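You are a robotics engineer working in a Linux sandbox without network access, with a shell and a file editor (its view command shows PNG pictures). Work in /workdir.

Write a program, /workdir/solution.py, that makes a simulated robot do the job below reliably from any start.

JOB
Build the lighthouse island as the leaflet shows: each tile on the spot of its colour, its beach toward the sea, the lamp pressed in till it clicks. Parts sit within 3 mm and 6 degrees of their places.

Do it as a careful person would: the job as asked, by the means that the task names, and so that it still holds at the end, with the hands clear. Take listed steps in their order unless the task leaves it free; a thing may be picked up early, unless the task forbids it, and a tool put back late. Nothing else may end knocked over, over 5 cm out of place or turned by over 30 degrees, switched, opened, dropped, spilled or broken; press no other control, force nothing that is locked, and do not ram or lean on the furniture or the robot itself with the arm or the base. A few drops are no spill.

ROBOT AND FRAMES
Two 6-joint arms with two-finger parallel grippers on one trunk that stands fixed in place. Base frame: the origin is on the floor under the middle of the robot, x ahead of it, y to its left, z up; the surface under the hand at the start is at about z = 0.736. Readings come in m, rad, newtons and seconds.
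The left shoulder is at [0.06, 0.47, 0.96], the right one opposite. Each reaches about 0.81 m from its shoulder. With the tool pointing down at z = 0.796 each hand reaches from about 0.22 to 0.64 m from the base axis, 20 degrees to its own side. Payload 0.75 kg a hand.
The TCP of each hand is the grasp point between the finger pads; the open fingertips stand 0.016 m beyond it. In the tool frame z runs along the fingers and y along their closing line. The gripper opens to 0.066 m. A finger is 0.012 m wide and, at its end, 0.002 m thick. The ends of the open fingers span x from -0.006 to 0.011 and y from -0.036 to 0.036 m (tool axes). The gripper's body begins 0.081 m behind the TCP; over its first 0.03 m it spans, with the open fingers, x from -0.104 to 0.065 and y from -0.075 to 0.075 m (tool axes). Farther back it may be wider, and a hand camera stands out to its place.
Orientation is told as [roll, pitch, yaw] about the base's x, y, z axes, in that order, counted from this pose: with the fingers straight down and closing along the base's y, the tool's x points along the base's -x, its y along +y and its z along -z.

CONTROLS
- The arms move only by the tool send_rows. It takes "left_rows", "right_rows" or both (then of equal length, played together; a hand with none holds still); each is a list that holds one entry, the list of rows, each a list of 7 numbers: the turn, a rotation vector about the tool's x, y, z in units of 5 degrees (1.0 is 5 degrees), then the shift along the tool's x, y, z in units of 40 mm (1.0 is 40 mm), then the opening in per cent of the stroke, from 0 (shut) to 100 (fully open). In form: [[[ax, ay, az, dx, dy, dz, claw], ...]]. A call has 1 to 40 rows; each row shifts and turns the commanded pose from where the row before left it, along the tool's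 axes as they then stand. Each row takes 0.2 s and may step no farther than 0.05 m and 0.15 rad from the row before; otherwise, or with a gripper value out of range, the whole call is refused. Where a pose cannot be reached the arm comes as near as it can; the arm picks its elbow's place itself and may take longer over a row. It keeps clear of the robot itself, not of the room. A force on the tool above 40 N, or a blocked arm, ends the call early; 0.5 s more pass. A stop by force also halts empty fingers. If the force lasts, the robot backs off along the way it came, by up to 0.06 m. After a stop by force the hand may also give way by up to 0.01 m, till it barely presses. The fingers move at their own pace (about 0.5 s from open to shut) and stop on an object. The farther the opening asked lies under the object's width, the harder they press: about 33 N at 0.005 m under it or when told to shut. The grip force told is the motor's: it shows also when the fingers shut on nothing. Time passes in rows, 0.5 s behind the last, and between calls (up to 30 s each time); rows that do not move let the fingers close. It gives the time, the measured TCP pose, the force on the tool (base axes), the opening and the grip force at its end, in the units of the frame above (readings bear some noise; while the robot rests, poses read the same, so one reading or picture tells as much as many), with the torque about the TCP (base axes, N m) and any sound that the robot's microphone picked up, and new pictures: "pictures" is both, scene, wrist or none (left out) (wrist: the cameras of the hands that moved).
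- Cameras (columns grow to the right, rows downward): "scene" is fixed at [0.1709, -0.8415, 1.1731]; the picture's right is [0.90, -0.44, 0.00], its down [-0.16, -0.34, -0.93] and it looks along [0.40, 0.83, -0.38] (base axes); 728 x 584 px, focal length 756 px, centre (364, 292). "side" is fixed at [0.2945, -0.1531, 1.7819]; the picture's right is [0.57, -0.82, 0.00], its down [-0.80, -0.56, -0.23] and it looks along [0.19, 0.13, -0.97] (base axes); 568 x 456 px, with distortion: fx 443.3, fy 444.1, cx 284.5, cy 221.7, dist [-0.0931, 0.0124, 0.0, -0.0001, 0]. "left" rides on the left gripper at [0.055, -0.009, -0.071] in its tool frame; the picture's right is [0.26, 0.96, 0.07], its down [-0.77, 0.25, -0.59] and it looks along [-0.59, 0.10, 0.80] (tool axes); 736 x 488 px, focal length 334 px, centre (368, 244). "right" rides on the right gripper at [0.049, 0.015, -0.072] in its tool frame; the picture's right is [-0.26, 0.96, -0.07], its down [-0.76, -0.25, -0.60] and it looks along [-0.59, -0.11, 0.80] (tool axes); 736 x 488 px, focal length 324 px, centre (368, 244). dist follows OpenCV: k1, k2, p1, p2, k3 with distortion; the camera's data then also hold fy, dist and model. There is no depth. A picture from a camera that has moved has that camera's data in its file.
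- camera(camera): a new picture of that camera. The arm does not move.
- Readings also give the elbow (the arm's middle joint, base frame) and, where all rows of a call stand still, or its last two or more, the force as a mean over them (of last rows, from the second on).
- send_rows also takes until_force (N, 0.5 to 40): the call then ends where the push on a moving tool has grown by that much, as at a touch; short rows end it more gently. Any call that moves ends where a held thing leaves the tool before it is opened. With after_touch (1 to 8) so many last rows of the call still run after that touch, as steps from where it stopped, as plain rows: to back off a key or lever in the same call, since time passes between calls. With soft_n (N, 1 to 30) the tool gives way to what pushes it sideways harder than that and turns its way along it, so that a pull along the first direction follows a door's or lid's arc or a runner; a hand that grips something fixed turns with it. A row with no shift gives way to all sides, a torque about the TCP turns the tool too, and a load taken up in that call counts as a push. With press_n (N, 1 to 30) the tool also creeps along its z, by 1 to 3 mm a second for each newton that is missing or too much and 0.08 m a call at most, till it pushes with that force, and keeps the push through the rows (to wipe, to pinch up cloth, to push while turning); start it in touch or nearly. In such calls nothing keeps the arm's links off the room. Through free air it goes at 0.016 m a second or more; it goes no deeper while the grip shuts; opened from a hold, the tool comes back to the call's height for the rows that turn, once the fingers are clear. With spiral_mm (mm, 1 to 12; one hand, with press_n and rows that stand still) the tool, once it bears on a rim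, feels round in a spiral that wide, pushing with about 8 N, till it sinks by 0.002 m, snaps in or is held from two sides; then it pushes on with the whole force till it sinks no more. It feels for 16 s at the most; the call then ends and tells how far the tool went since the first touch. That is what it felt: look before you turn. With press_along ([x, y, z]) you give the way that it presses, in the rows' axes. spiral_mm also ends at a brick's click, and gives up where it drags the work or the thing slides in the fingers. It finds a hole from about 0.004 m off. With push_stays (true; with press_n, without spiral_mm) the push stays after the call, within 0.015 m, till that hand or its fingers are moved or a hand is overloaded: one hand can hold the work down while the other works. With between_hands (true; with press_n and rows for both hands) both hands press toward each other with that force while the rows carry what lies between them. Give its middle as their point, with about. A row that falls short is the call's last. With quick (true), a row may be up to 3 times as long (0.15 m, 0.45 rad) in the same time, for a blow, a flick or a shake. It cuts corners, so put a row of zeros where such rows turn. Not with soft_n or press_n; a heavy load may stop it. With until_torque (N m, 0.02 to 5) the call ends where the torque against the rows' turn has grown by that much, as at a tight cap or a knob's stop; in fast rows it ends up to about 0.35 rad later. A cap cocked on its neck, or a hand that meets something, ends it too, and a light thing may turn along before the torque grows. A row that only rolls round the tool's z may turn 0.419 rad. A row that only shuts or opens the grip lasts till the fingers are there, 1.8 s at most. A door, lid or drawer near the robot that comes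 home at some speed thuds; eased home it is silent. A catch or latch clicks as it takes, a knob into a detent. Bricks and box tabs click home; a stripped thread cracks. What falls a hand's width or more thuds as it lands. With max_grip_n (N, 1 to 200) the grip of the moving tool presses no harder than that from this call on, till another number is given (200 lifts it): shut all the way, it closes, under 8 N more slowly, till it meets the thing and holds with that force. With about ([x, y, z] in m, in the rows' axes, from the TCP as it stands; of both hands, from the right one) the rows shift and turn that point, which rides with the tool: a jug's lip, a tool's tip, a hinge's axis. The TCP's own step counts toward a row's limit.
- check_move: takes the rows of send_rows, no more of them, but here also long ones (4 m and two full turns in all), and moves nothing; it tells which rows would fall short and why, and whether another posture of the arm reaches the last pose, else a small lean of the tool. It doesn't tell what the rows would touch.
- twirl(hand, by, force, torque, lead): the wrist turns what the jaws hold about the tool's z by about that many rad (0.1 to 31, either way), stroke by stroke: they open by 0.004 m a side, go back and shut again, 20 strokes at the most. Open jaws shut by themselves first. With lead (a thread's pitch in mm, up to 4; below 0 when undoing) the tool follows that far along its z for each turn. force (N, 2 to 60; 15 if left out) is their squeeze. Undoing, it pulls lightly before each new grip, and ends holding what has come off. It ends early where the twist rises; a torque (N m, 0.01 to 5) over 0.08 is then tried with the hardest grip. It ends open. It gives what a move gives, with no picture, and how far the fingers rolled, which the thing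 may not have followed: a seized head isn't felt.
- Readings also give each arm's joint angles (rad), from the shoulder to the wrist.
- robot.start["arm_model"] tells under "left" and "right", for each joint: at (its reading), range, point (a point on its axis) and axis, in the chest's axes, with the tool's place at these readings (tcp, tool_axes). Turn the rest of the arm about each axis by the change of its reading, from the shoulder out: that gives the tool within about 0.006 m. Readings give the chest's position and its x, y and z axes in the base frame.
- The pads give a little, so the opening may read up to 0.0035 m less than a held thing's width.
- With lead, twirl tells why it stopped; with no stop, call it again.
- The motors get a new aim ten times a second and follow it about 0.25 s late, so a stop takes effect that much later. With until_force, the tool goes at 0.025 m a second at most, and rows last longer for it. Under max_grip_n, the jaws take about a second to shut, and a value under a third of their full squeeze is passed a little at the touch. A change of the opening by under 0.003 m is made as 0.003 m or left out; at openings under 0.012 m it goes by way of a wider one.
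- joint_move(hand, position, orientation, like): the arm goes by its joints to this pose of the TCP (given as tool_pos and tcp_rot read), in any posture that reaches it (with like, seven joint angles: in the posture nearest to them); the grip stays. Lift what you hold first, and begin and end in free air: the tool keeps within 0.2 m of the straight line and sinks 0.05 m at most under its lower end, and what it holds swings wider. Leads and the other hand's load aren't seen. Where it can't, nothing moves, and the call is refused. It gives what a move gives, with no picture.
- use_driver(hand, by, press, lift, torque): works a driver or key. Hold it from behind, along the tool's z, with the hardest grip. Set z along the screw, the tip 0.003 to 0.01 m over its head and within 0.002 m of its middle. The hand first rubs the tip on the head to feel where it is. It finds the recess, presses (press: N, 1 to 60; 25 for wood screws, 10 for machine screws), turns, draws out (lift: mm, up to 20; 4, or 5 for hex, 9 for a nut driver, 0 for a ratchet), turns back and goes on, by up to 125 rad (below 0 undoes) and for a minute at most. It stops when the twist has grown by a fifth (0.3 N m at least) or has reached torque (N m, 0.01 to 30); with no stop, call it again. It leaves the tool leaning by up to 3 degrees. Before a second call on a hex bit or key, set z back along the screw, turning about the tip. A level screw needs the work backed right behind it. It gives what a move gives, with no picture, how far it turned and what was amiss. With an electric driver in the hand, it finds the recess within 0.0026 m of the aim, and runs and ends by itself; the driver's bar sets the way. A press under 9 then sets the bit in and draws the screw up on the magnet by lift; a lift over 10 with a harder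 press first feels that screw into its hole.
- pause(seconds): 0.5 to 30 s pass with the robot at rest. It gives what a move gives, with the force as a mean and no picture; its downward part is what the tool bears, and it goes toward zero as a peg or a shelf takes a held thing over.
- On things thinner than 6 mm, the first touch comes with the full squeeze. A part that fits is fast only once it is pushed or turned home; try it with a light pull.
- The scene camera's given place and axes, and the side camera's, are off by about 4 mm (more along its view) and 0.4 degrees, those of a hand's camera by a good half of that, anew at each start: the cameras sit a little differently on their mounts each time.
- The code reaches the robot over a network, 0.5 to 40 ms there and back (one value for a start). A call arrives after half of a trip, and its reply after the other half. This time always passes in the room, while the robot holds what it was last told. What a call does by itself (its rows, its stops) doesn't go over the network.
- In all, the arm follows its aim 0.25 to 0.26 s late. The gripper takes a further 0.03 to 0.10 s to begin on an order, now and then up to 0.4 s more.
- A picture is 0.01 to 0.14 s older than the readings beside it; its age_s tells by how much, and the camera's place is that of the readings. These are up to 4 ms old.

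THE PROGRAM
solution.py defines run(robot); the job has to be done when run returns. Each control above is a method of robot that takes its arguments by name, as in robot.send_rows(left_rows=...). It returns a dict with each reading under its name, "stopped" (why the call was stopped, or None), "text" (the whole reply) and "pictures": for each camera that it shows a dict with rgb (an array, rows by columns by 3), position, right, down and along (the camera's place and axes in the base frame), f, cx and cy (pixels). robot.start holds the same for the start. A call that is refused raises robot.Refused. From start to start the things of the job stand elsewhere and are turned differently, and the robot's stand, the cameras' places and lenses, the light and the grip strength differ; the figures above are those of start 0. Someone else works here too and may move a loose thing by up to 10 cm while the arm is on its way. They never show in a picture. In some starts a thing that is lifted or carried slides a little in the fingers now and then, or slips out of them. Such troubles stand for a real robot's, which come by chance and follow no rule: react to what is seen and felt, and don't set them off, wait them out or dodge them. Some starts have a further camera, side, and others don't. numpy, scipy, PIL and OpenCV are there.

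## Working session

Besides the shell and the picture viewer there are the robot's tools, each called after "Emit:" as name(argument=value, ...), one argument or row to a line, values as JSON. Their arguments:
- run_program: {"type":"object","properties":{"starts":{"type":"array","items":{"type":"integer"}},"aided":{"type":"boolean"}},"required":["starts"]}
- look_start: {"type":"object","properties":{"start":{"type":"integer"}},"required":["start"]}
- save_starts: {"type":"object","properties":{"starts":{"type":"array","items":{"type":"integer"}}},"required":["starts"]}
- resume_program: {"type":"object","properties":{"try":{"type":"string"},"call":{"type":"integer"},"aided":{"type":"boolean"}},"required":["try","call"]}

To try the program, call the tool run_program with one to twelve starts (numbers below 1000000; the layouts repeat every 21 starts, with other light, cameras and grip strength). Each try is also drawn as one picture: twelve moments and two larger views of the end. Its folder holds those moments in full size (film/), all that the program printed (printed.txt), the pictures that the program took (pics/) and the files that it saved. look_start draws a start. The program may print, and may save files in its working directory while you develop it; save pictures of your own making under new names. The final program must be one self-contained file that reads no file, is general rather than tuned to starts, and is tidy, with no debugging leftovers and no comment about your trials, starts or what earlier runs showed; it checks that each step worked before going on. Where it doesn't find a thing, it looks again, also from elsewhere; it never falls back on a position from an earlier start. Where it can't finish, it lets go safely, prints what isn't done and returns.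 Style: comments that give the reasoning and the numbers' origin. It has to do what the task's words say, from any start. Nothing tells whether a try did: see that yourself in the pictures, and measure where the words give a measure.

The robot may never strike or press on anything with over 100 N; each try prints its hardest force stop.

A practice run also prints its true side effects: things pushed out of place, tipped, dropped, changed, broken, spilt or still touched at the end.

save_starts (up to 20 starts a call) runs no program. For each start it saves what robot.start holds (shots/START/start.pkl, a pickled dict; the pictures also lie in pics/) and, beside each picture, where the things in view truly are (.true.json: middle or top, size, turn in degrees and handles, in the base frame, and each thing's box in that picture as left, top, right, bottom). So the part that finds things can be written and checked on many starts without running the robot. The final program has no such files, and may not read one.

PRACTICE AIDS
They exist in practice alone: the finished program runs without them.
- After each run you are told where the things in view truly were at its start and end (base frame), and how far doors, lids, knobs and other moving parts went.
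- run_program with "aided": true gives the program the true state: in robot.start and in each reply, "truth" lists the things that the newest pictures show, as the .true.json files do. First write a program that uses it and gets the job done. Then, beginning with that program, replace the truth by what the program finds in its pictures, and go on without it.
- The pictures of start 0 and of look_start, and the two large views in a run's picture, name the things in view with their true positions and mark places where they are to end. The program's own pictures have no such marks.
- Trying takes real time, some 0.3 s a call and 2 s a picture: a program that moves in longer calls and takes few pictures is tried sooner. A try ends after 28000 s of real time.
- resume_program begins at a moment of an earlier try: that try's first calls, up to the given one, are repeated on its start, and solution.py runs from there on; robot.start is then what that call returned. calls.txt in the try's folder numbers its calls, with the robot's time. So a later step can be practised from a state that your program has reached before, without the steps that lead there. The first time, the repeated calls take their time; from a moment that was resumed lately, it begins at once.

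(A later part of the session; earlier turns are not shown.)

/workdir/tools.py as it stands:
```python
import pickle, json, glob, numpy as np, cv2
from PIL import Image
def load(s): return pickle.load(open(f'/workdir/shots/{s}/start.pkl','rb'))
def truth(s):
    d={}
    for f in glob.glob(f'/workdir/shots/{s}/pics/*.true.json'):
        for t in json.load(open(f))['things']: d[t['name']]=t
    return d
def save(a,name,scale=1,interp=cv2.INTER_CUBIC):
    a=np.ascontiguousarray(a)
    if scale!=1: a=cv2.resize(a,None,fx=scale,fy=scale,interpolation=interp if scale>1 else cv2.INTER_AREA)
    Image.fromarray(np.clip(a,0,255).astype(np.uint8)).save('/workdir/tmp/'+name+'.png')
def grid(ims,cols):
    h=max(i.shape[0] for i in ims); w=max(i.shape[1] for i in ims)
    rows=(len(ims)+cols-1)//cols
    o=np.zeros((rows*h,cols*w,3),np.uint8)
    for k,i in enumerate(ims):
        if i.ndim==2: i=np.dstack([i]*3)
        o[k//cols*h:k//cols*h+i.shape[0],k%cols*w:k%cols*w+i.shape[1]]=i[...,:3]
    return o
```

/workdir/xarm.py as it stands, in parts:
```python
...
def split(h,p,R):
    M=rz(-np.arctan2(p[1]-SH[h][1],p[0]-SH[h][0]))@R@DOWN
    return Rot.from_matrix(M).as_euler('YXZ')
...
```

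```bash
cd /workdir; cat > ov.py <<'E'
import sys,glob,cv2,numpy as np
from tools import *
# usage: ov.py cols scale x0,y0,x1,y1 run:pattern ...
cols=int(sys.argv[1]);sc=float(sys.argv[2]);x0,y0,x1,y1=map(int,sys.argv[3].split(','));ims=[]
for a in sys.argv[4:]:
    r,p,*k=a.split(':');F=sorted(glob.glob(f'runs/{r.replace("_","_start")}/o*{p}*.jpg'))
    if k: F=[F[int(i)] for i in k[0].split(',')]
    for f in F:
        im=cv2.imread(f)[y0:y1,x0:x1,::-1].copy();cv2.putText(im,f[5:-4],(3,20),0,.7,(255,255,255),4);cv2.putText(im,f[5:-4],(3,20),0,.7,(0,0,0),2);ims.append(im)
save(grid(ims,cols),'a',sc)
E
python ov.py 3 0.8 400,100,1100,750 010_7:forest:5,6 010_3:harbour:2 010_7:heath:2 010_7:cottage:2,3 010_0:lamp:0,1 010_3:beacon:3
```

```text
(no output)
```

View /workdir/tmp/a.png

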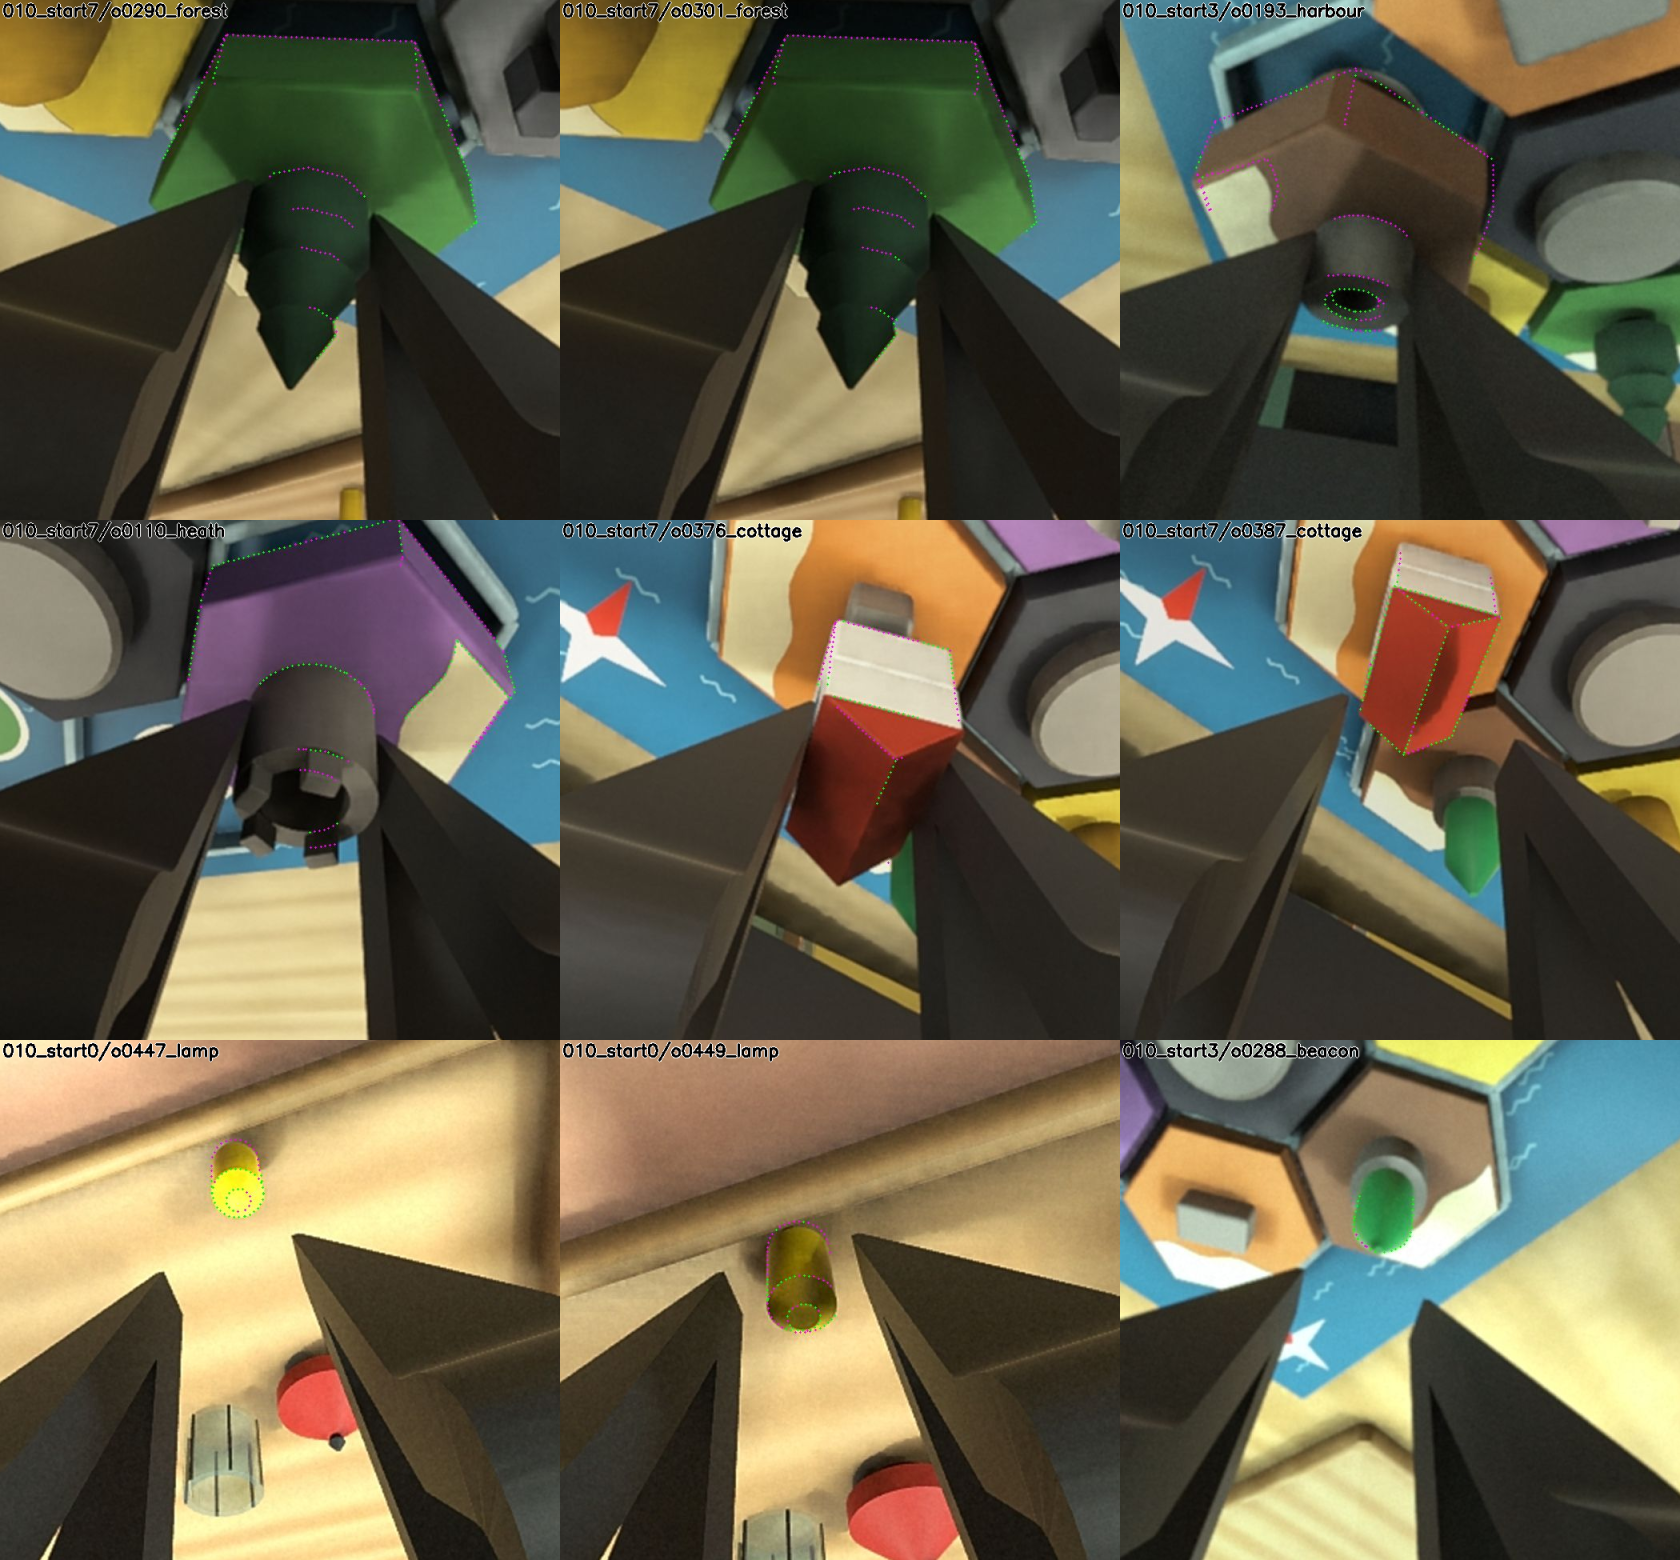

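```bash
cd /workdir && cat mk.sh && wc -l src/*.py && cat src/10_geometry.py src/20_models.py
```

```text
cd /workdir; cat src/[1-7]*.py > lib.py; if [ "$1" = final ]; then cp lib.py solution.py; else cat lib.py src/x2.py $1 > solution.py; fi; python -c "import solution"
  121 src/10_geometry.py
  171 src/20_models.py
  268 src/30_vision.py
  262 src/40_arm.py
  174 src/50_survey.py
  230 src/60_bench.py
  317 src/70_job.py
   47 src/x1.py
   69 src/x2.py
 1659 total
"""Builds the lighthouse island of the leaflet with two soft arms.

The arms' readings are degrees off and their joints stick, while the parts fit to a
millimetre.  So every part has a small 3-D model that is laid over the edges in the hand
cameras' pictures, and a held part and its seat are measured in one and the same picture.

1. Each arm learns its own errors by looking at the board, and finds the parts in its tray.
2. The board is drawn nearer, to where both hands can work on it from above.
3. The parts are set in the leaflet's order, and each is checked before the next is fetched.

Lengths are in metres and angles in radians, except in the models (mm and degrees).
"""
from collections import namedtuple
from copy import copy
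from functools import cached_property
from itertools import product

import cv2
import numpy as np
from numpy.linalg import inv, norm
from scipy.optimize import least_squares, linear_sum_assignment
from scipy.spatial.transform import Rotation

MM = 0.001
DEG = np.pi / 180
UP = np.array([0.0, 0.0, 1.0])
DOWN = np.diag([-1.0, 1.0, -1.0])  # the tool's axes at roll = pitch = yaw = 0


class Setback(Exception):
    """A step did not work out; it may be tried again after a new look."""


class BoardMoved(Setback):
    """The board has to be sought anew."""


# ---------------------------------------------------------------------------- geometry

def rx(a):
    c, s = np.cos(a), np.sin(a)
    return np.array([[1, 0, 0], [0, c, -s], [0, s, c]])


def ry(a):
    c, s = np.cos(a), np.sin(a)
    return np.array([[c, 0, s], [0, 1, 0], [-s, 0, c]])


def rz(a):
    c, s = np.cos(a), np.sin(a)
    return np.array([[c, -s, 0], [s, c, 0], [0, 0, 1]])


def turn(vector):
    return Rotation.from_rotvec(vector).as_matrix()


def frame(at=(0, 0, 0), axes=None):
    """A pose as a 4 x 4 matrix."""
    pose = np.eye(4)
    pose[:3, 3] = at
    if axes is not None:
        pose[:3, :3] = axes
    return pose


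def about(pivot, axes, shift=0.0):
    """The motion that turns about a point and then shifts."""
    return frame(pivot - axes @ pivot + shift, axes)


def raised(pose, height):
    return frame(UP * height) @ pose


def spun(pose, angle):
    """The pose turned about its own z axis."""
    return pose @ frame(axes=rz(angle))


def apply(pose, points):
    return points @ pose[:3, :3].T + pose[:3, 3]


def unit(vectors):
    return vectors / (norm(vectors, axis=-1, keepdims=True) + 1e-12)


def heading(angle):
    return np.array([np.cos(angle), np.sin(angle), 0.0])


def bearing(vector):
    return np.arctan2(vector[1], vector[0])


def wrap(angle, period=2 * np.pi):
    return (angle + period / 2) % period - period / 2


def yaw_of(pose):
    return np.arctan2(pose[1, 0] - pose[0, 1], pose[0, 0] + pose[1, 1])


def tilt_of(pose):
    return np.arccos(np.clip(pose[2, 2], -1, 1))


def shortest_turn(a, b):
    """The rotation vector that brings the direction a onto the direction b."""
    axis = np.cross(a, b)
    return unit(axis) * np.arctan2(norm(axis), a @ b)


def flat_grid(reach, step):
    """Level offsets that fill a square."""
    line = step * np.arange(-round(reach / step), round(reach / step) + 1)
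    return np.stack(np.meshgrid(line, line, [0.0]), -1).reshape(-1, 3)


# ------------------------------------------------------------------------------ models
# A mesh is a list of (convex polygon, paint).  The sizes are those of the kit at its nominal
# scale, measured in close-up pictures; the scale of the kit at hand is measured anew.

PAINT = {  # RGB of a face that looks up; mostly just the step from one paint to the next counts
    'wood': (213, 179, 127), 'sea': (87, 143, 175), 'rib': (190, 212, 217),
    'white': (240, 236, 226), 'rock': (94, 93, 95), 'forest': (101, 157, 89),
    'crag': (170, 171, 171), 'heath': (164, 123, 177), 'garden': (230, 160, 90),
    'harbour': (164, 123, 91), 'field': (235, 220, 105), 'sand': (239, 238, 222),
    'stone': (194, 186, 172), 'hay': (225, 184, 75), 'pine': (68, 105, 75),
    'slate': (135, 138, 144), 'red': (218, 84, 72), 'beacon': (85, 200, 120),
    'black': (80, 77, 75), 'brass': (205, 175, 100), 'lamp': (255, 225, 70),
    'glow': (250, 240, 120), 'frost': (169, 158, 132), 'glass': (169, 158, 132),
    'finger': (50, 48, 45)}
SIDE_LIGHT = np.array([0.62, 0.57, 0.52])  # upright faces get less light, tinted by the table
SHORE = ('forest', 'crag', 'heath', 'garden', 'harbour', 'field')
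SEA_HALF, SEA_TOP, RIB_TOP, PITCH = (110, 105), 12.0, 18.9, 56.35
CELL_ANGLES = np.arange(30, 360, 60) * DEG
TILE_TOP = 14.0
INLAND = 4.0  # what stands on a shore tile is set back from the beach, which faces its -y


def lathe(profile, paint, sides=32, at=(0, 0)):
    """A profile of (radius, height), listed upward on the outside, turned round the z axis."""
    a = np.arange(sides + 1) * 2 * np.pi / sides
    swell = 1 if sides < 16 else 1 + (np.pi / sides) ** 2 / 3  # keeps a circle's mean radius
    rings = [np.c_[at[0] + swell * r * np.cos(a), at[1] + swell * r * np.sin(a), z + 0 * a]
             for r, z in profile]
    mesh = []
    for (r0, _), (r1, _), low, high in zip(profile, profile[1:], rings, rings[1:]):
        for i in range(sides):
            corners = np.array([low[i], low[i + 1], high[i + 1], high[i]])
            mesh.append((corners[[True, r0 > 0, r1 > 0, True]], paint))
    return mesh


def loft(rings, paint, caps=True):
    """A skin over rings of corners."""
    rings = np.array(rings, float)
    faces = [np.array([low[i - 1], low[i], high[i], high[i - 1]])
             for low, high in zip(rings, rings[1:]) for i in range(len(low))]
    return [(face, paint) for face in faces + ([rings[0][::-1], rings[-1]] if caps else [])]


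def block(x, y, bottom, top, paint, at_y=0.0):
    return loft([[(-x, at_y - y, z), (x, at_y - y, z), (x, at_y + y, z), (-x, at_y + y, z)]
                 for z in (bottom, top)], paint)


def board_mesh(spots):
    """The sea with its honeycomb of ribs; spots names the paints in the six outer cells."""
    corner, rib = 1 / np.cos(30 * DEG), 1.4
    outer, inner = corner * PITCH / 2, corner * (PITCH / 2 - rib)
    mesh = block(*SEA_HALF, 0, SEA_TOP, 'sea')
    for paint, at in zip(['rock', *spots], [(0, 0)] + [PITCH * heading(a) for a in CELL_ANGLES]):
        mesh += lathe([(13.1, SEA_TOP + 0.1), (0, SEA_TOP + 0.1)], paint, 24, at)
        mesh += lathe([(15.15, SEA_TOP + 0.05), (0, SEA_TOP + 0.05)], 'white', 24, at)
        mesh += lathe([(outer, RIB_TOP), (inner, RIB_TOP), (inner, SEA_TOP)], 'rib', 6, at)
    coast = [(PITCH * heading(a) + outer * heading(a + b * DEG), rib * corner * heading(a + c * DEG))
             for a in CELL_ANGLES for b, c in ((-90, -30), (-30, -30), (30, 30))]
    return mesh + loft([[point + far * out + z * UP for point, out in coast]
                        for far, z in ((1, SEA_TOP), (1, RIB_TOP), (0, RIB_TOP))], 'rib', False)


def slab(paint, bevel=0.0):
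    edge = [(30 - bevel, 0), (30, bevel), (30, TILE_TOP - bevel), (30 - 1.15 * bevel, TILE_TOP)]
    return lathe([(0, 0), *(edge if bevel else edge[1:3]), (0, TILE_TOP)], paint, 6)


def shore_tile(paint, *features):
    wave = [(21.2 * t, 1.15 * np.sin(2 * np.pi * t) - 12.5) for t in np.linspace(1, -1, 17)]
    beach = np.array([(x, y, TILE_TOP + 0.3) for x, y in [(-14.45, -25), (14.45, -25), *wave]])
    return sum(features, slab(paint, 0.8) + [(beach, 'sand')])


def inland(profile, paint, sides=24):
    return lathe(profile, paint, sides, (0, INLAND))


def peg(radius, foot):
    return lathe([(radius, foot), (radius, foot + 8), (radius - 1.5, foot + 9.5), (0, foot + 9.5)],
                 'stone')


def storey(paint, below, above, height, peg_radius):
    wall = lathe([(0, 0), (below, 0), (above, height), (peg_radius, height)], paint)
    return wall + peg(peg_radius, height)


def lantern_mesh():
    bars = [(face @ rz(a).T, paint) for a in CELL_ANGLES
            for face, paint in block(0.6, 0.1, 0.5, 31.5, 'black', 15.5)]
    return (lathe([(15.4, 0), (15.4, 32)], 'glass') + lathe([(15.4, 32), (12.4, 32)], 'frost')
            + bars)


def finger_mesh(opening):
    """The last 41 mm of both fingers, in the tool's frame."""
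    wedge = np.array([[(-9.5, 0, -25), (17.25, 0, -25), (17.25, 18.4, -25), (-9.5, 18.4, -25)],
                      [(-1.3, 0, 15.8), (8.8, 0, 15.8), (8.8, 1.3, 15.8), (-1.3, 1.3, 15.8)]])
    wedge[..., 1] += opening / MM / 2
    return loft(wedge, 'finger') + loft(wedge[:, ::-1] * [1, -1, 1], 'finger')


def round_grip(width, step=10, first=0):
    return {azimuth: width for azimuth in range(first, 360, step)}


def box_grip(along_x, along_y):
    return {0: along_y, 90: along_x, 180: along_y, 270: along_x}


# period: the turn after which the part looks the same (0: round).
# nip: where the fingertips end on it.  widths: its width between the fingers, by the way in
# which the hand faces.  base, seat: what it goes on, and where.  depth: how far it slides in.
Kind = namedtuple('Kind', 'label mesh period nip widths base seat depth')


def shore_kind(name, nip, widths, *features):
    return Kind(name + ' tile', shore_tile(name, *features), 360, (0, INLAND, nip), widths,
                'board', None, RIB_TOP - SEA_TOP)


KINDS = {
    'rock': Kind('rock tile', slab('rock', 0.8) + peg(16, TILE_TOP), 60, (0, 0, 15.5),
                 round_grip(32), 'board', (0, 0, SEA_TOP), RIB_TOP - SEA_TOP),
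    'forest': shore_kind('forest', 18, round_grip(21.3, 30, 15), inland(
        [(4, 14), (4, 19), (11, 19), (11, 28), (6.3, 34), (9, 34), (3.7, 42), (6, 42), (0, 52.4)],
        'pine', 12)),
    'crag': shore_kind('crag', 28.5, round_grip(19, 60),
                       inland([(11, 14), (11, 39.6), (0, 39.6)], 'slate', 6),
                       lathe([(5, 14), (5, 26.5), (0, 26.5)], 'slate', 6, (-13, 7)),
                       lathe([(5, 14), (5, 21.5), (0, 21.5)], 'slate', 6, (13, 7))),
    'heath': shore_kind('heath', 19, round_grip(22), inland([(11, 14), (11, 34), (7, 34)], 'stone'),
                        inland([(7, 34), (0, 20)], 'black')),
    'garden': shore_kind('garden', 16, box_grip(20, 12), block(9.9, 5.8, 14, 24.8, 'stone', INLAND)),
    'harbour': shore_kind('harbour', 16.5, round_grip(20),
                          inland([(10, 14), (10, 27), (5.6, 27), (4.4, 25.8)], 'stone'),
                          inland([(4.4, 25.8), (0, 15)], 'black')),
    'field': shore_kind('field', 17, round_grip(21), inland(
        [(10.5, 14), (10.5, 28), (7.3, 34.3), (4.2, 37.2), (0, 39)], 'hay')),
    'beacon': Kind('beacon', lathe([(0, 0), (4, 0), (4, 13)], 'black', 16)
                   + lathe([(4, 13), (7, 13), (7, 30), (1, 40), (0, 40)], 'beacon', 16),
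                   0, (0, 0, 17.5), round_grip(14), 'harbour', (0, INLAND, TILE_TOP), 13),
    'cottage': Kind('cottage', block(13.7, 9.7, 0, 22, 'white') + loft(
        [[(x, -10.5, 22), (x, 10.5, 22), (x, 0, 32)] for x in (-14.5, 14.5)], 'red'),
                    180, (0, 0, 9), box_grip(28, 20), 'garden', (0, INLAND, TILE_TOP), 11),
    'wide': Kind('wide storey', storey('white', 23, 20.5, 45, 14), 0, (0, 0, 24), round_grip(44),
                 'rock', (0, 0, TILE_TOP), 9.5),
    'red': Kind('red storey', storey('red', 20.5, 18, 42, 12), 0, (0, 0, 22), round_grip(39),
                'wide', (0, 0, 45), 9.5),
    'slim': Kind('slim storey', storey('white', 18, 16, 38, 10), 0, (0, 0, 20), round_grip(34),
                 'red', (0, 0, 42), 9.5),
    'gallery': Kind('gallery', lathe(
        [(0, 0), (16, 0), (16, 11), (25, 11), (25, 23), (22, 23), (22, 15), (0, 15)], 'black')
                    + lathe([(11.2, 15), (11.2, 22), (8, 22), (6.8, 20.8), (6.8, 15)], 'brass'),
                    0, (0, 0, 10), round_grip(50), 'slim', (0, 0, 38), 9.5),
    'lamp': Kind('lamp', lathe([(0, 0), (6.5, 0), (6.5, 20.2)], 'lamp', 20)
                 + lathe([(6.5, 20.2), (3, 24), (0, 24)], 'glow', 20),
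                 0, (0, 0, 10.5), round_grip(13), 'gallery', (0, 0, 15), 7),
    'lantern': Kind('lantern glass', lantern_mesh(), 60, (0, 0, 15), round_grip(31),
                    'gallery', (0, 0, 15), 7),
    'roof': Kind('roof', lathe([(0, 0), (11, 0), (11, 7), (19, 7), (19, 15), (2.4, 29.6)], 'red')
                 + lathe([(2.4, 29.6), (2.4, 33), (1, 35), (0, 35)], 'black', 16),
                 0, (0, 0, 5), round_grip(38), 'lantern', (0, 0, 25), 7)}

# The leaflet's steps 2 to 11; within a step the order is free.
STEPS = (('rock',), SHORE, ('beacon', 'cottage'), ('wide',), ('red',), ('slim',), ('gallery',),
         ('lamp',), ('lantern',), ('roof',))
```

```bash
cd /workdir && cat src/30_vision.py
```

```text
# ------------------------------------------------------------------------------ vision

# Brightness, red against green and yellow against blue, all as logarithms: a step between
# two paints then stays the same under any exposure and colour cast.
OPPONENT = np.array([[1 / 3, 1.3, 0.55], [1 / 3, -1.3, 0.55], [1 / 3, 0, -1.1]], 'f4')


def tone(rgb):
    return np.log(np.asarray(rgb, 'f4') + 25) @ OPPONENT  # the 25 tames the grain in shadows


class Shape:
    """A mesh made ready for casting rays at it and for listing its edges."""

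    def __init__(self, mesh, scale=1.0):
        points = np.vstack([face for face, _ in mesh])
        keys = [tuple(p) for p in np.round(points * 100 + 0.123).astype(int)]
        triangles, paints, edges, first = [], [], {}, 0
        for face, paint in mesh:
            n = len(face)
            for i in range(n):
                a, b = first + i, first + (i + 1) % n
                edges.setdefault(frozenset((keys[a], keys[b])), [a, b]).append(len(triangles))
            triangles += [(first, first + i, first + i + 1) for i in range(1, n - 1)]
            paints += [paint] * (n - 2)
            first += n
        paints = np.array(paints)
        self.points = points * MM * scale
        self.triangles = self.points[np.array(triangles)]
        a, b, c = self.triangles.transpose(1, 0, 2)
        area = np.cross(b - a, c - a)
        self.normals = unit(area / MM ** 2)
        self.levels = (self.normals * a).sum(1)
        self.opaque = paints != 'glass'
        light = SIDE_LIGHT + (1 - SIDE_LIGHT) * self.normals[:, 2:].clip(-0.4, 1)
        self.tones = tone(np.array([PAINT[p] for p in paints]) * light)

        self.edges = self.points[np.array([e[:2] for e in edges.values()])]
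        self.sides = np.array([(e[2], e[-1]) for e in edges.values()])
        one, other = self.sides.T
        # The two creases of a bevel under 1.5 mm blur into each other, so they are left out.
        breadth = norm(area, axis=1)[self.sides].min(1) / norm(np.diff(self.edges, axis=1), axis=2)[:, 0]
        bend = (self.normals[one] * self.normals[other]).sum(1)
        self.creases = ((one == other) | (paints[one] != paints[other])
                        | (bend < np.where(breadth > 1.5 * MM * scale, 0.8, 0.3)))
        self.middle = (self.points.min(0) + self.points.max(0)) / 2
        self.size = norm(self.points - self.middle, axis=1).max()
        self.radius = norm(self.points[:, :2], axis=1).max()

    def cast(self, eye, rays):
        """For each ray 1 / (share of it that lies before the first hit), and the face hit."""
        nearness, face = np.zeros(len(rays)), np.zeros(len(rays), int)
        towards = self.middle - eye
        close = np.flatnonzero(towards @ towards - (unit(rays) @ towards) ** 2 < self.size ** 2)
        if len(close):
            front = np.flatnonzero(self.opaque & (self.normals @ eye - self.levels > 1e-6))
            cones = inv((self.triangles[front] - eye).transpose(0, 2, 1)).astype('f4')
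            a, b, c = (rays[close].astype('f4') @ cones[:, i].T for i in range(3))
            hits = (a + b + c) * (np.minimum(np.minimum(a, b), c) > -1e-3)
            if len(front):
                nearness[close], face[close] = hits.max(1), front[hits.argmax(1)]
        return nearness, face

    def outline(self, eye, gap):
        """Points on the silhouette and the creases, an angle gap apart, and their tangents."""
        one, other = (self.normals @ eye > self.levels)[self.sides].T
        a, b = self.edges[(one != other) | (self.creases & (one | other))].transpose(1, 0, 2)
        angles = norm(unit(a - eye) - unit(b - eye), axis=1) + 1e-9
        run = np.cumsum(angles)
        stops = np.arange(gap / 2, run[-1], gap)
        i = np.searchsorted(run, stops)
        return a[i] + (b - a)[i] * ((run[i] - stops) / angles[i])[:, None], unit(b - a)[i]


def cast(scene, eye, rays):
    """Nearness and tone of what the rays hit in a list of (shape, pose); else wood."""
    nearest, tones = np.zeros(len(rays)), np.tile(tone(PAINT['wood']), (len(rays), 1))
    for shape, pose in scene:
        nearness, face = shape.cast((eye - pose[:3, 3]) @ pose[:3, :3], rays @ pose[:3, :3])
        hit = nearness > nearest
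        nearest[hit], tones[hit] = nearness[hit], shape.tones[face[hit]]
    return nearest, tones


# Model points, the edge's normal in the picture, how many pixels along that normal the edge
# was found, and how well it resembles the expected one (0 to 1).
Matches = namedtuple('Matches', 'points normals offsets weights')


class Picture:
    """A hand camera's picture.  The arm tells it from where it was taken."""

    def __init__(self, data, joints, opening):
        self.rgb, self.focal = data['rgb'], data['f']
        self.centre = np.array([data['cx'], data['cy']]) - 0.5
        self.joints, self.opening = joints, opening
        self.tones = cv2.GaussianBlur(tone(self.rgb), (0, 0), 0.7)
        self.free = np.ones(self.rgb.shape[:2], np.uint8)  # 0 where the fingers are
        self.pose = np.eye(4)

    @property
    def eye(self):
        return self.pose[:3, 3]

    def project(self, points):
        local = (points - self.eye) @ self.pose[:3, :3]
        return local[..., :2] / np.maximum(local[..., 2:], MM) * self.focal + self.centre

    def rays(self, pixels):
        return np.c_[(pixels - self.centre) / self.focal, np.ones(len(pixels))] @ self.pose[:3, :3].T

    def index(self, points):
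        """Rows and columns at which points show, and whether they do."""
        height, width = self.free.shape
        x, y = np.moveaxis(np.rint(self.project(points)).astype(np.int32), -1, 0)
        rows, columns = y.clip(3, height - 4), x.clip(3, width - 4)
        return rows, columns, (rows == y) & (columns == x) & (self.free[rows, columns] > 0)

    def expect(self, things, others=(), gap=3.0, anywhere=False):
        """The things' visible edge points, with their normals and the steps in tone there."""
        scene, points, tangents = [*things, *others], [], []
        for shape, pose in things:
            local, along = shape.outline((self.eye - pose[:3, 3]) @ pose[:3, :3], gap / self.focal)
            points.append(apply(pose, local))
            tangents.append(along @ pose[:3, :3].T)
        points, tangents = np.vstack(points), np.vstack(tangents)
        shown = self.index(points)[2] | anywhere
        rays = points[shown] - self.eye
        shown[shown] = cast(scene, self.eye, rays - 0.6 * MM * unit(rays))[0] < 1
        points, tangents = points[shown], tangents[shown]
        pixels = self.project(points)
        normals = unit(self.project(points + 0.1 * MM * tangents) - pixels)[:, ::-1] * [1, -1]
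        steps = (cast(scene, self.eye, self.rays(pixels + normals))[1]
                 - cast(scene, self.eye, self.rays(pixels - normals))[1])
        return points, normals, steps

    def match(self, things, others, reach, gap=3.0):
        """Seeks each expected edge within reach pixels, across itself."""
        points, normals, steps = self.expect(things, others, gap)
        if not len(points):
            return Matches(points, normals, np.zeros(0), np.zeros(0))
        stops = np.arange(-reach - 1, reach + 1.01, 0.5)
        line = self.project(points)[:, None] + stops[:, None] * normals[:, None]
        along = (normals[:, ::-1] * [1, -1])[:, None]
        profile = sum(cv2.remap(self.tones, (line + side * along).astype('f4'), None, cv2.INTER_CUBIC,
                                borderMode=cv2.BORDER_REPLICATE) for side in (-1.2, 0, 1.2)) / 3
        slope, stops = (profile[:, 2:] - profile[:, :-2])[:, 1:-1], stops[2:-2]
        strength = norm(slope, axis=2)
        # The stronger the expected step, the more its direction in colour must agree.
        certainty = np.minimum((steps ** 2).sum(1) / 0.05, 2.5)[:, None]
        likeness = np.exp(certainty * ((unit(slope) * unit(steps)[:, None]).sum(2) - 1))
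        # Blur is even in plain RGB, not in its logarithm, so the edge is placed by RGB.
        plain = np.exp(profile @ inv(OPPONENT))
        plain = norm(plain[:, 2:] - plain[:, :-2], axis=2)
        a, b, c = plain[:, :-2], plain[:, 1:-1], plain[:, 2:]
        merit = ((b >= a) & (b > c)) * strength / (strength + 0.25) * likeness
        best = np.arange(len(points)), (merit * np.exp(-(stops / reach) ** 2)).argmax(1)
        found = merit[best] > 0
        offsets = stops[best[1]] + 0.25 * (a - c)[best] / np.minimum((a - 2 * b + c)[best], -1e-6)
        clear = strength[best] ** 3 / (strength[best] ** 3 + 0.045 ** 3)  # grain makes about 0.03
        return Matches(points, normals, offsets * found, likeness[best] * clear * found)

    @cached_property
    def field(self):
        """Per pixel, how its neighbourhood's edges run (2 values) and which tones they part (6)."""
        gx, gy = cv2.Sobel(self.tones, -1, 1, 0) / 8, cv2.Sobel(self.tones, -1, 0, 1) / 8
        xx, xy, yy = (gx * gx).sum(2), (gx * gy).sum(2), (gy * gy).sum(2)
        level = self.free / (xx + yy + 0.05 ** 2)  # all clear edges count alike
        root = np.sqrt(level)[..., None]
        stack = np.dstack([(xx - yy) * level, 2 * xy * level, gx * root, gy * root])
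        return cv2.GaussianBlur(stack.astype('f4'), (0, 0), 1.5)

    def scan(self, edges, shifts):
        """Summed agreement of expected edges for each of their shifts, and the share in view."""
        points, normals, steps = edges
        x, y = normals[:, :1], normals[:, 1:]
        trust = np.minimum((steps ** 2).sum(1) / 0.15, 0.8)[:, None]
        probe = np.c_[(1 - trust) * np.c_[x * x - y * y, 2 * x * y],
                      trust * x * unit(steps), trust * y * unit(steps)].astype('f4')
        rows, columns, shown = self.index(points + shifts[:, None])
        agreement = np.einsum('spk,pk->sp', self.field[rows, columns], probe) * shown
        return np.array([agreement.sum(1), shown.sum(1)]) / max(len(points), 1)

    def colour_gap(self, thing):
        """How far the tones inside a thing's outline lie from its paints."""
        shape, pose = thing
        points = apply(pose, shape.middle) + flat_grid(shape.size, shape.size / 9) @ self.pose[:3, :3].T
        nearness, tones = cast([thing], self.eye, points - self.eye)
        rows, columns, shown = self.index(points)
        gaps = (self.tones[rows, columns] - tones)[shown & (nearness > 0)]
        return norm(gaps * [0.4, 1, 1], axis=1)  # shadows make brightness the weakest witness


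def slack(side, height, tilt, yaw):
    """How far a pose may be off (mm and degrees), as the weight that holds it back in a fit."""
    return np.diag(np.array([side * MM, side * MM, height * MM, tilt * DEG, tilt * DEG, yaw * DEG]) ** -2.0)


def fit(pictures, things, others, prior, reaches=(6, 4, 2.5, 2)):
    """Moves things as one body onto their edges.

    Returns that motion and the share of their edges that are then found within a pixel.
    """
    pivot = apply(things[0][1], things[0][0].middle)
    state, motion, quality = np.zeros(6), np.eye(4), 0.0
    for reach in reaches:
        moved = [(shape, motion @ pose) for shape, pose in things]
        slopes, offsets, weights = [], [], []
        for picture in pictures:
            found = picture.match(moved, others, reach)
            local = (found.points - picture.eye) @ picture.pose[:3, :3]
            pull = np.c_[found.normals, -(found.normals * local[:, :2]).sum(1) / local[:, 2]]
            pull = (pull * picture.focal / local[:, 2:]) @ picture.pose[:3, :3].T
            slopes.append(np.c_[pull, np.cross(found.points - pivot - state[:3], pull)])
            offsets.append(found.offsets)
            weights.append(found.weights)
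        slopes, offsets, weights = np.vstack(slopes), np.hstack(offsets), np.hstack(weights)
        if len(offsets) < 12:
            return motion, 0.0
        change = np.zeros(6)
        for width in (reach, reach / 2, reach / 3, reach / 3):  # stray edges fade out
            trust = 0.5 * weights / (1 + ((offsets - slopes @ change) / width) ** 2) ** 2
            change = np.linalg.solve(slopes.T @ (slopes * trust[:, None]) + prior,
                                     slopes.T @ (trust * offsets) - prior @ state)
        state += change
        motion = about(pivot, turn(state[3:]), state[:3])
        quality = np.mean(weights * (abs(offsets - slopes @ change) < 1))
    return motion, quality


def track(picture, things, others, prior, shifts):
    """Like fit, but first tries out shifts, so that no edge is taken for its neighbour."""
    agreement = picture.scan(picture.expect(things, others, gap=5), shifts)[0]
    jump = frame(shifts[agreement.argmax()])
    fits = []
    for start in [np.eye(4), jump][:1 + (norm(jump[:3, 3]) > 1.5 * MM)]:
        motion, quality = fit([picture], [(shape, start @ pose) for shape, pose in things], others, prior)
        fits.append((motion @ start, quality))
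    return max(fits, key=lambda found: found[1])


def scan(pictures, shape, poses, shifts, count, apart=0.012):
    """The count best places, some way apart, among all shifts of all given poses."""
    scores = []
    for pose in poses:
        total = np.zeros((2, len(shifts)))
        for picture in pictures:
            distance = (apply(pose, shape.middle) - picture.eye) @ picture.pose[:3, 2]
            if distance > 0.04:
                gap = np.clip(shape.size * picture.focal / distance / 7, 2, 12)  # some 100 points
                total += picture.scan(picture.expect([(shape, pose)], gap=gap, anywhere=True), shifts)
        scores.append(total[0] / (total[1] + 0.3))  # a thing barely in view can't score high
    scores = np.array(scores)
    places = np.array([apply(pose, shape.middle) + shifts for pose in poses])
    best = []
    for _ in range(count):
        i, j = np.unravel_index(scores.argmax(), scores.shape)
        best.append(frame(shifts[j]) @ poses[i])
        scores[norm(places - places[i, j], axis=2) < apart] = -1
    return best


def likeness(pictures, thing, quality):
    """Edges and colours in one score: 0.35 to 0.8 for the part itself, less for others."""
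    gaps = np.hstack([picture.colour_gap(thing) for picture in pictures])
    return quality - 0.5 * gaps.mean() if len(gaps) > 10 else -1.0
```

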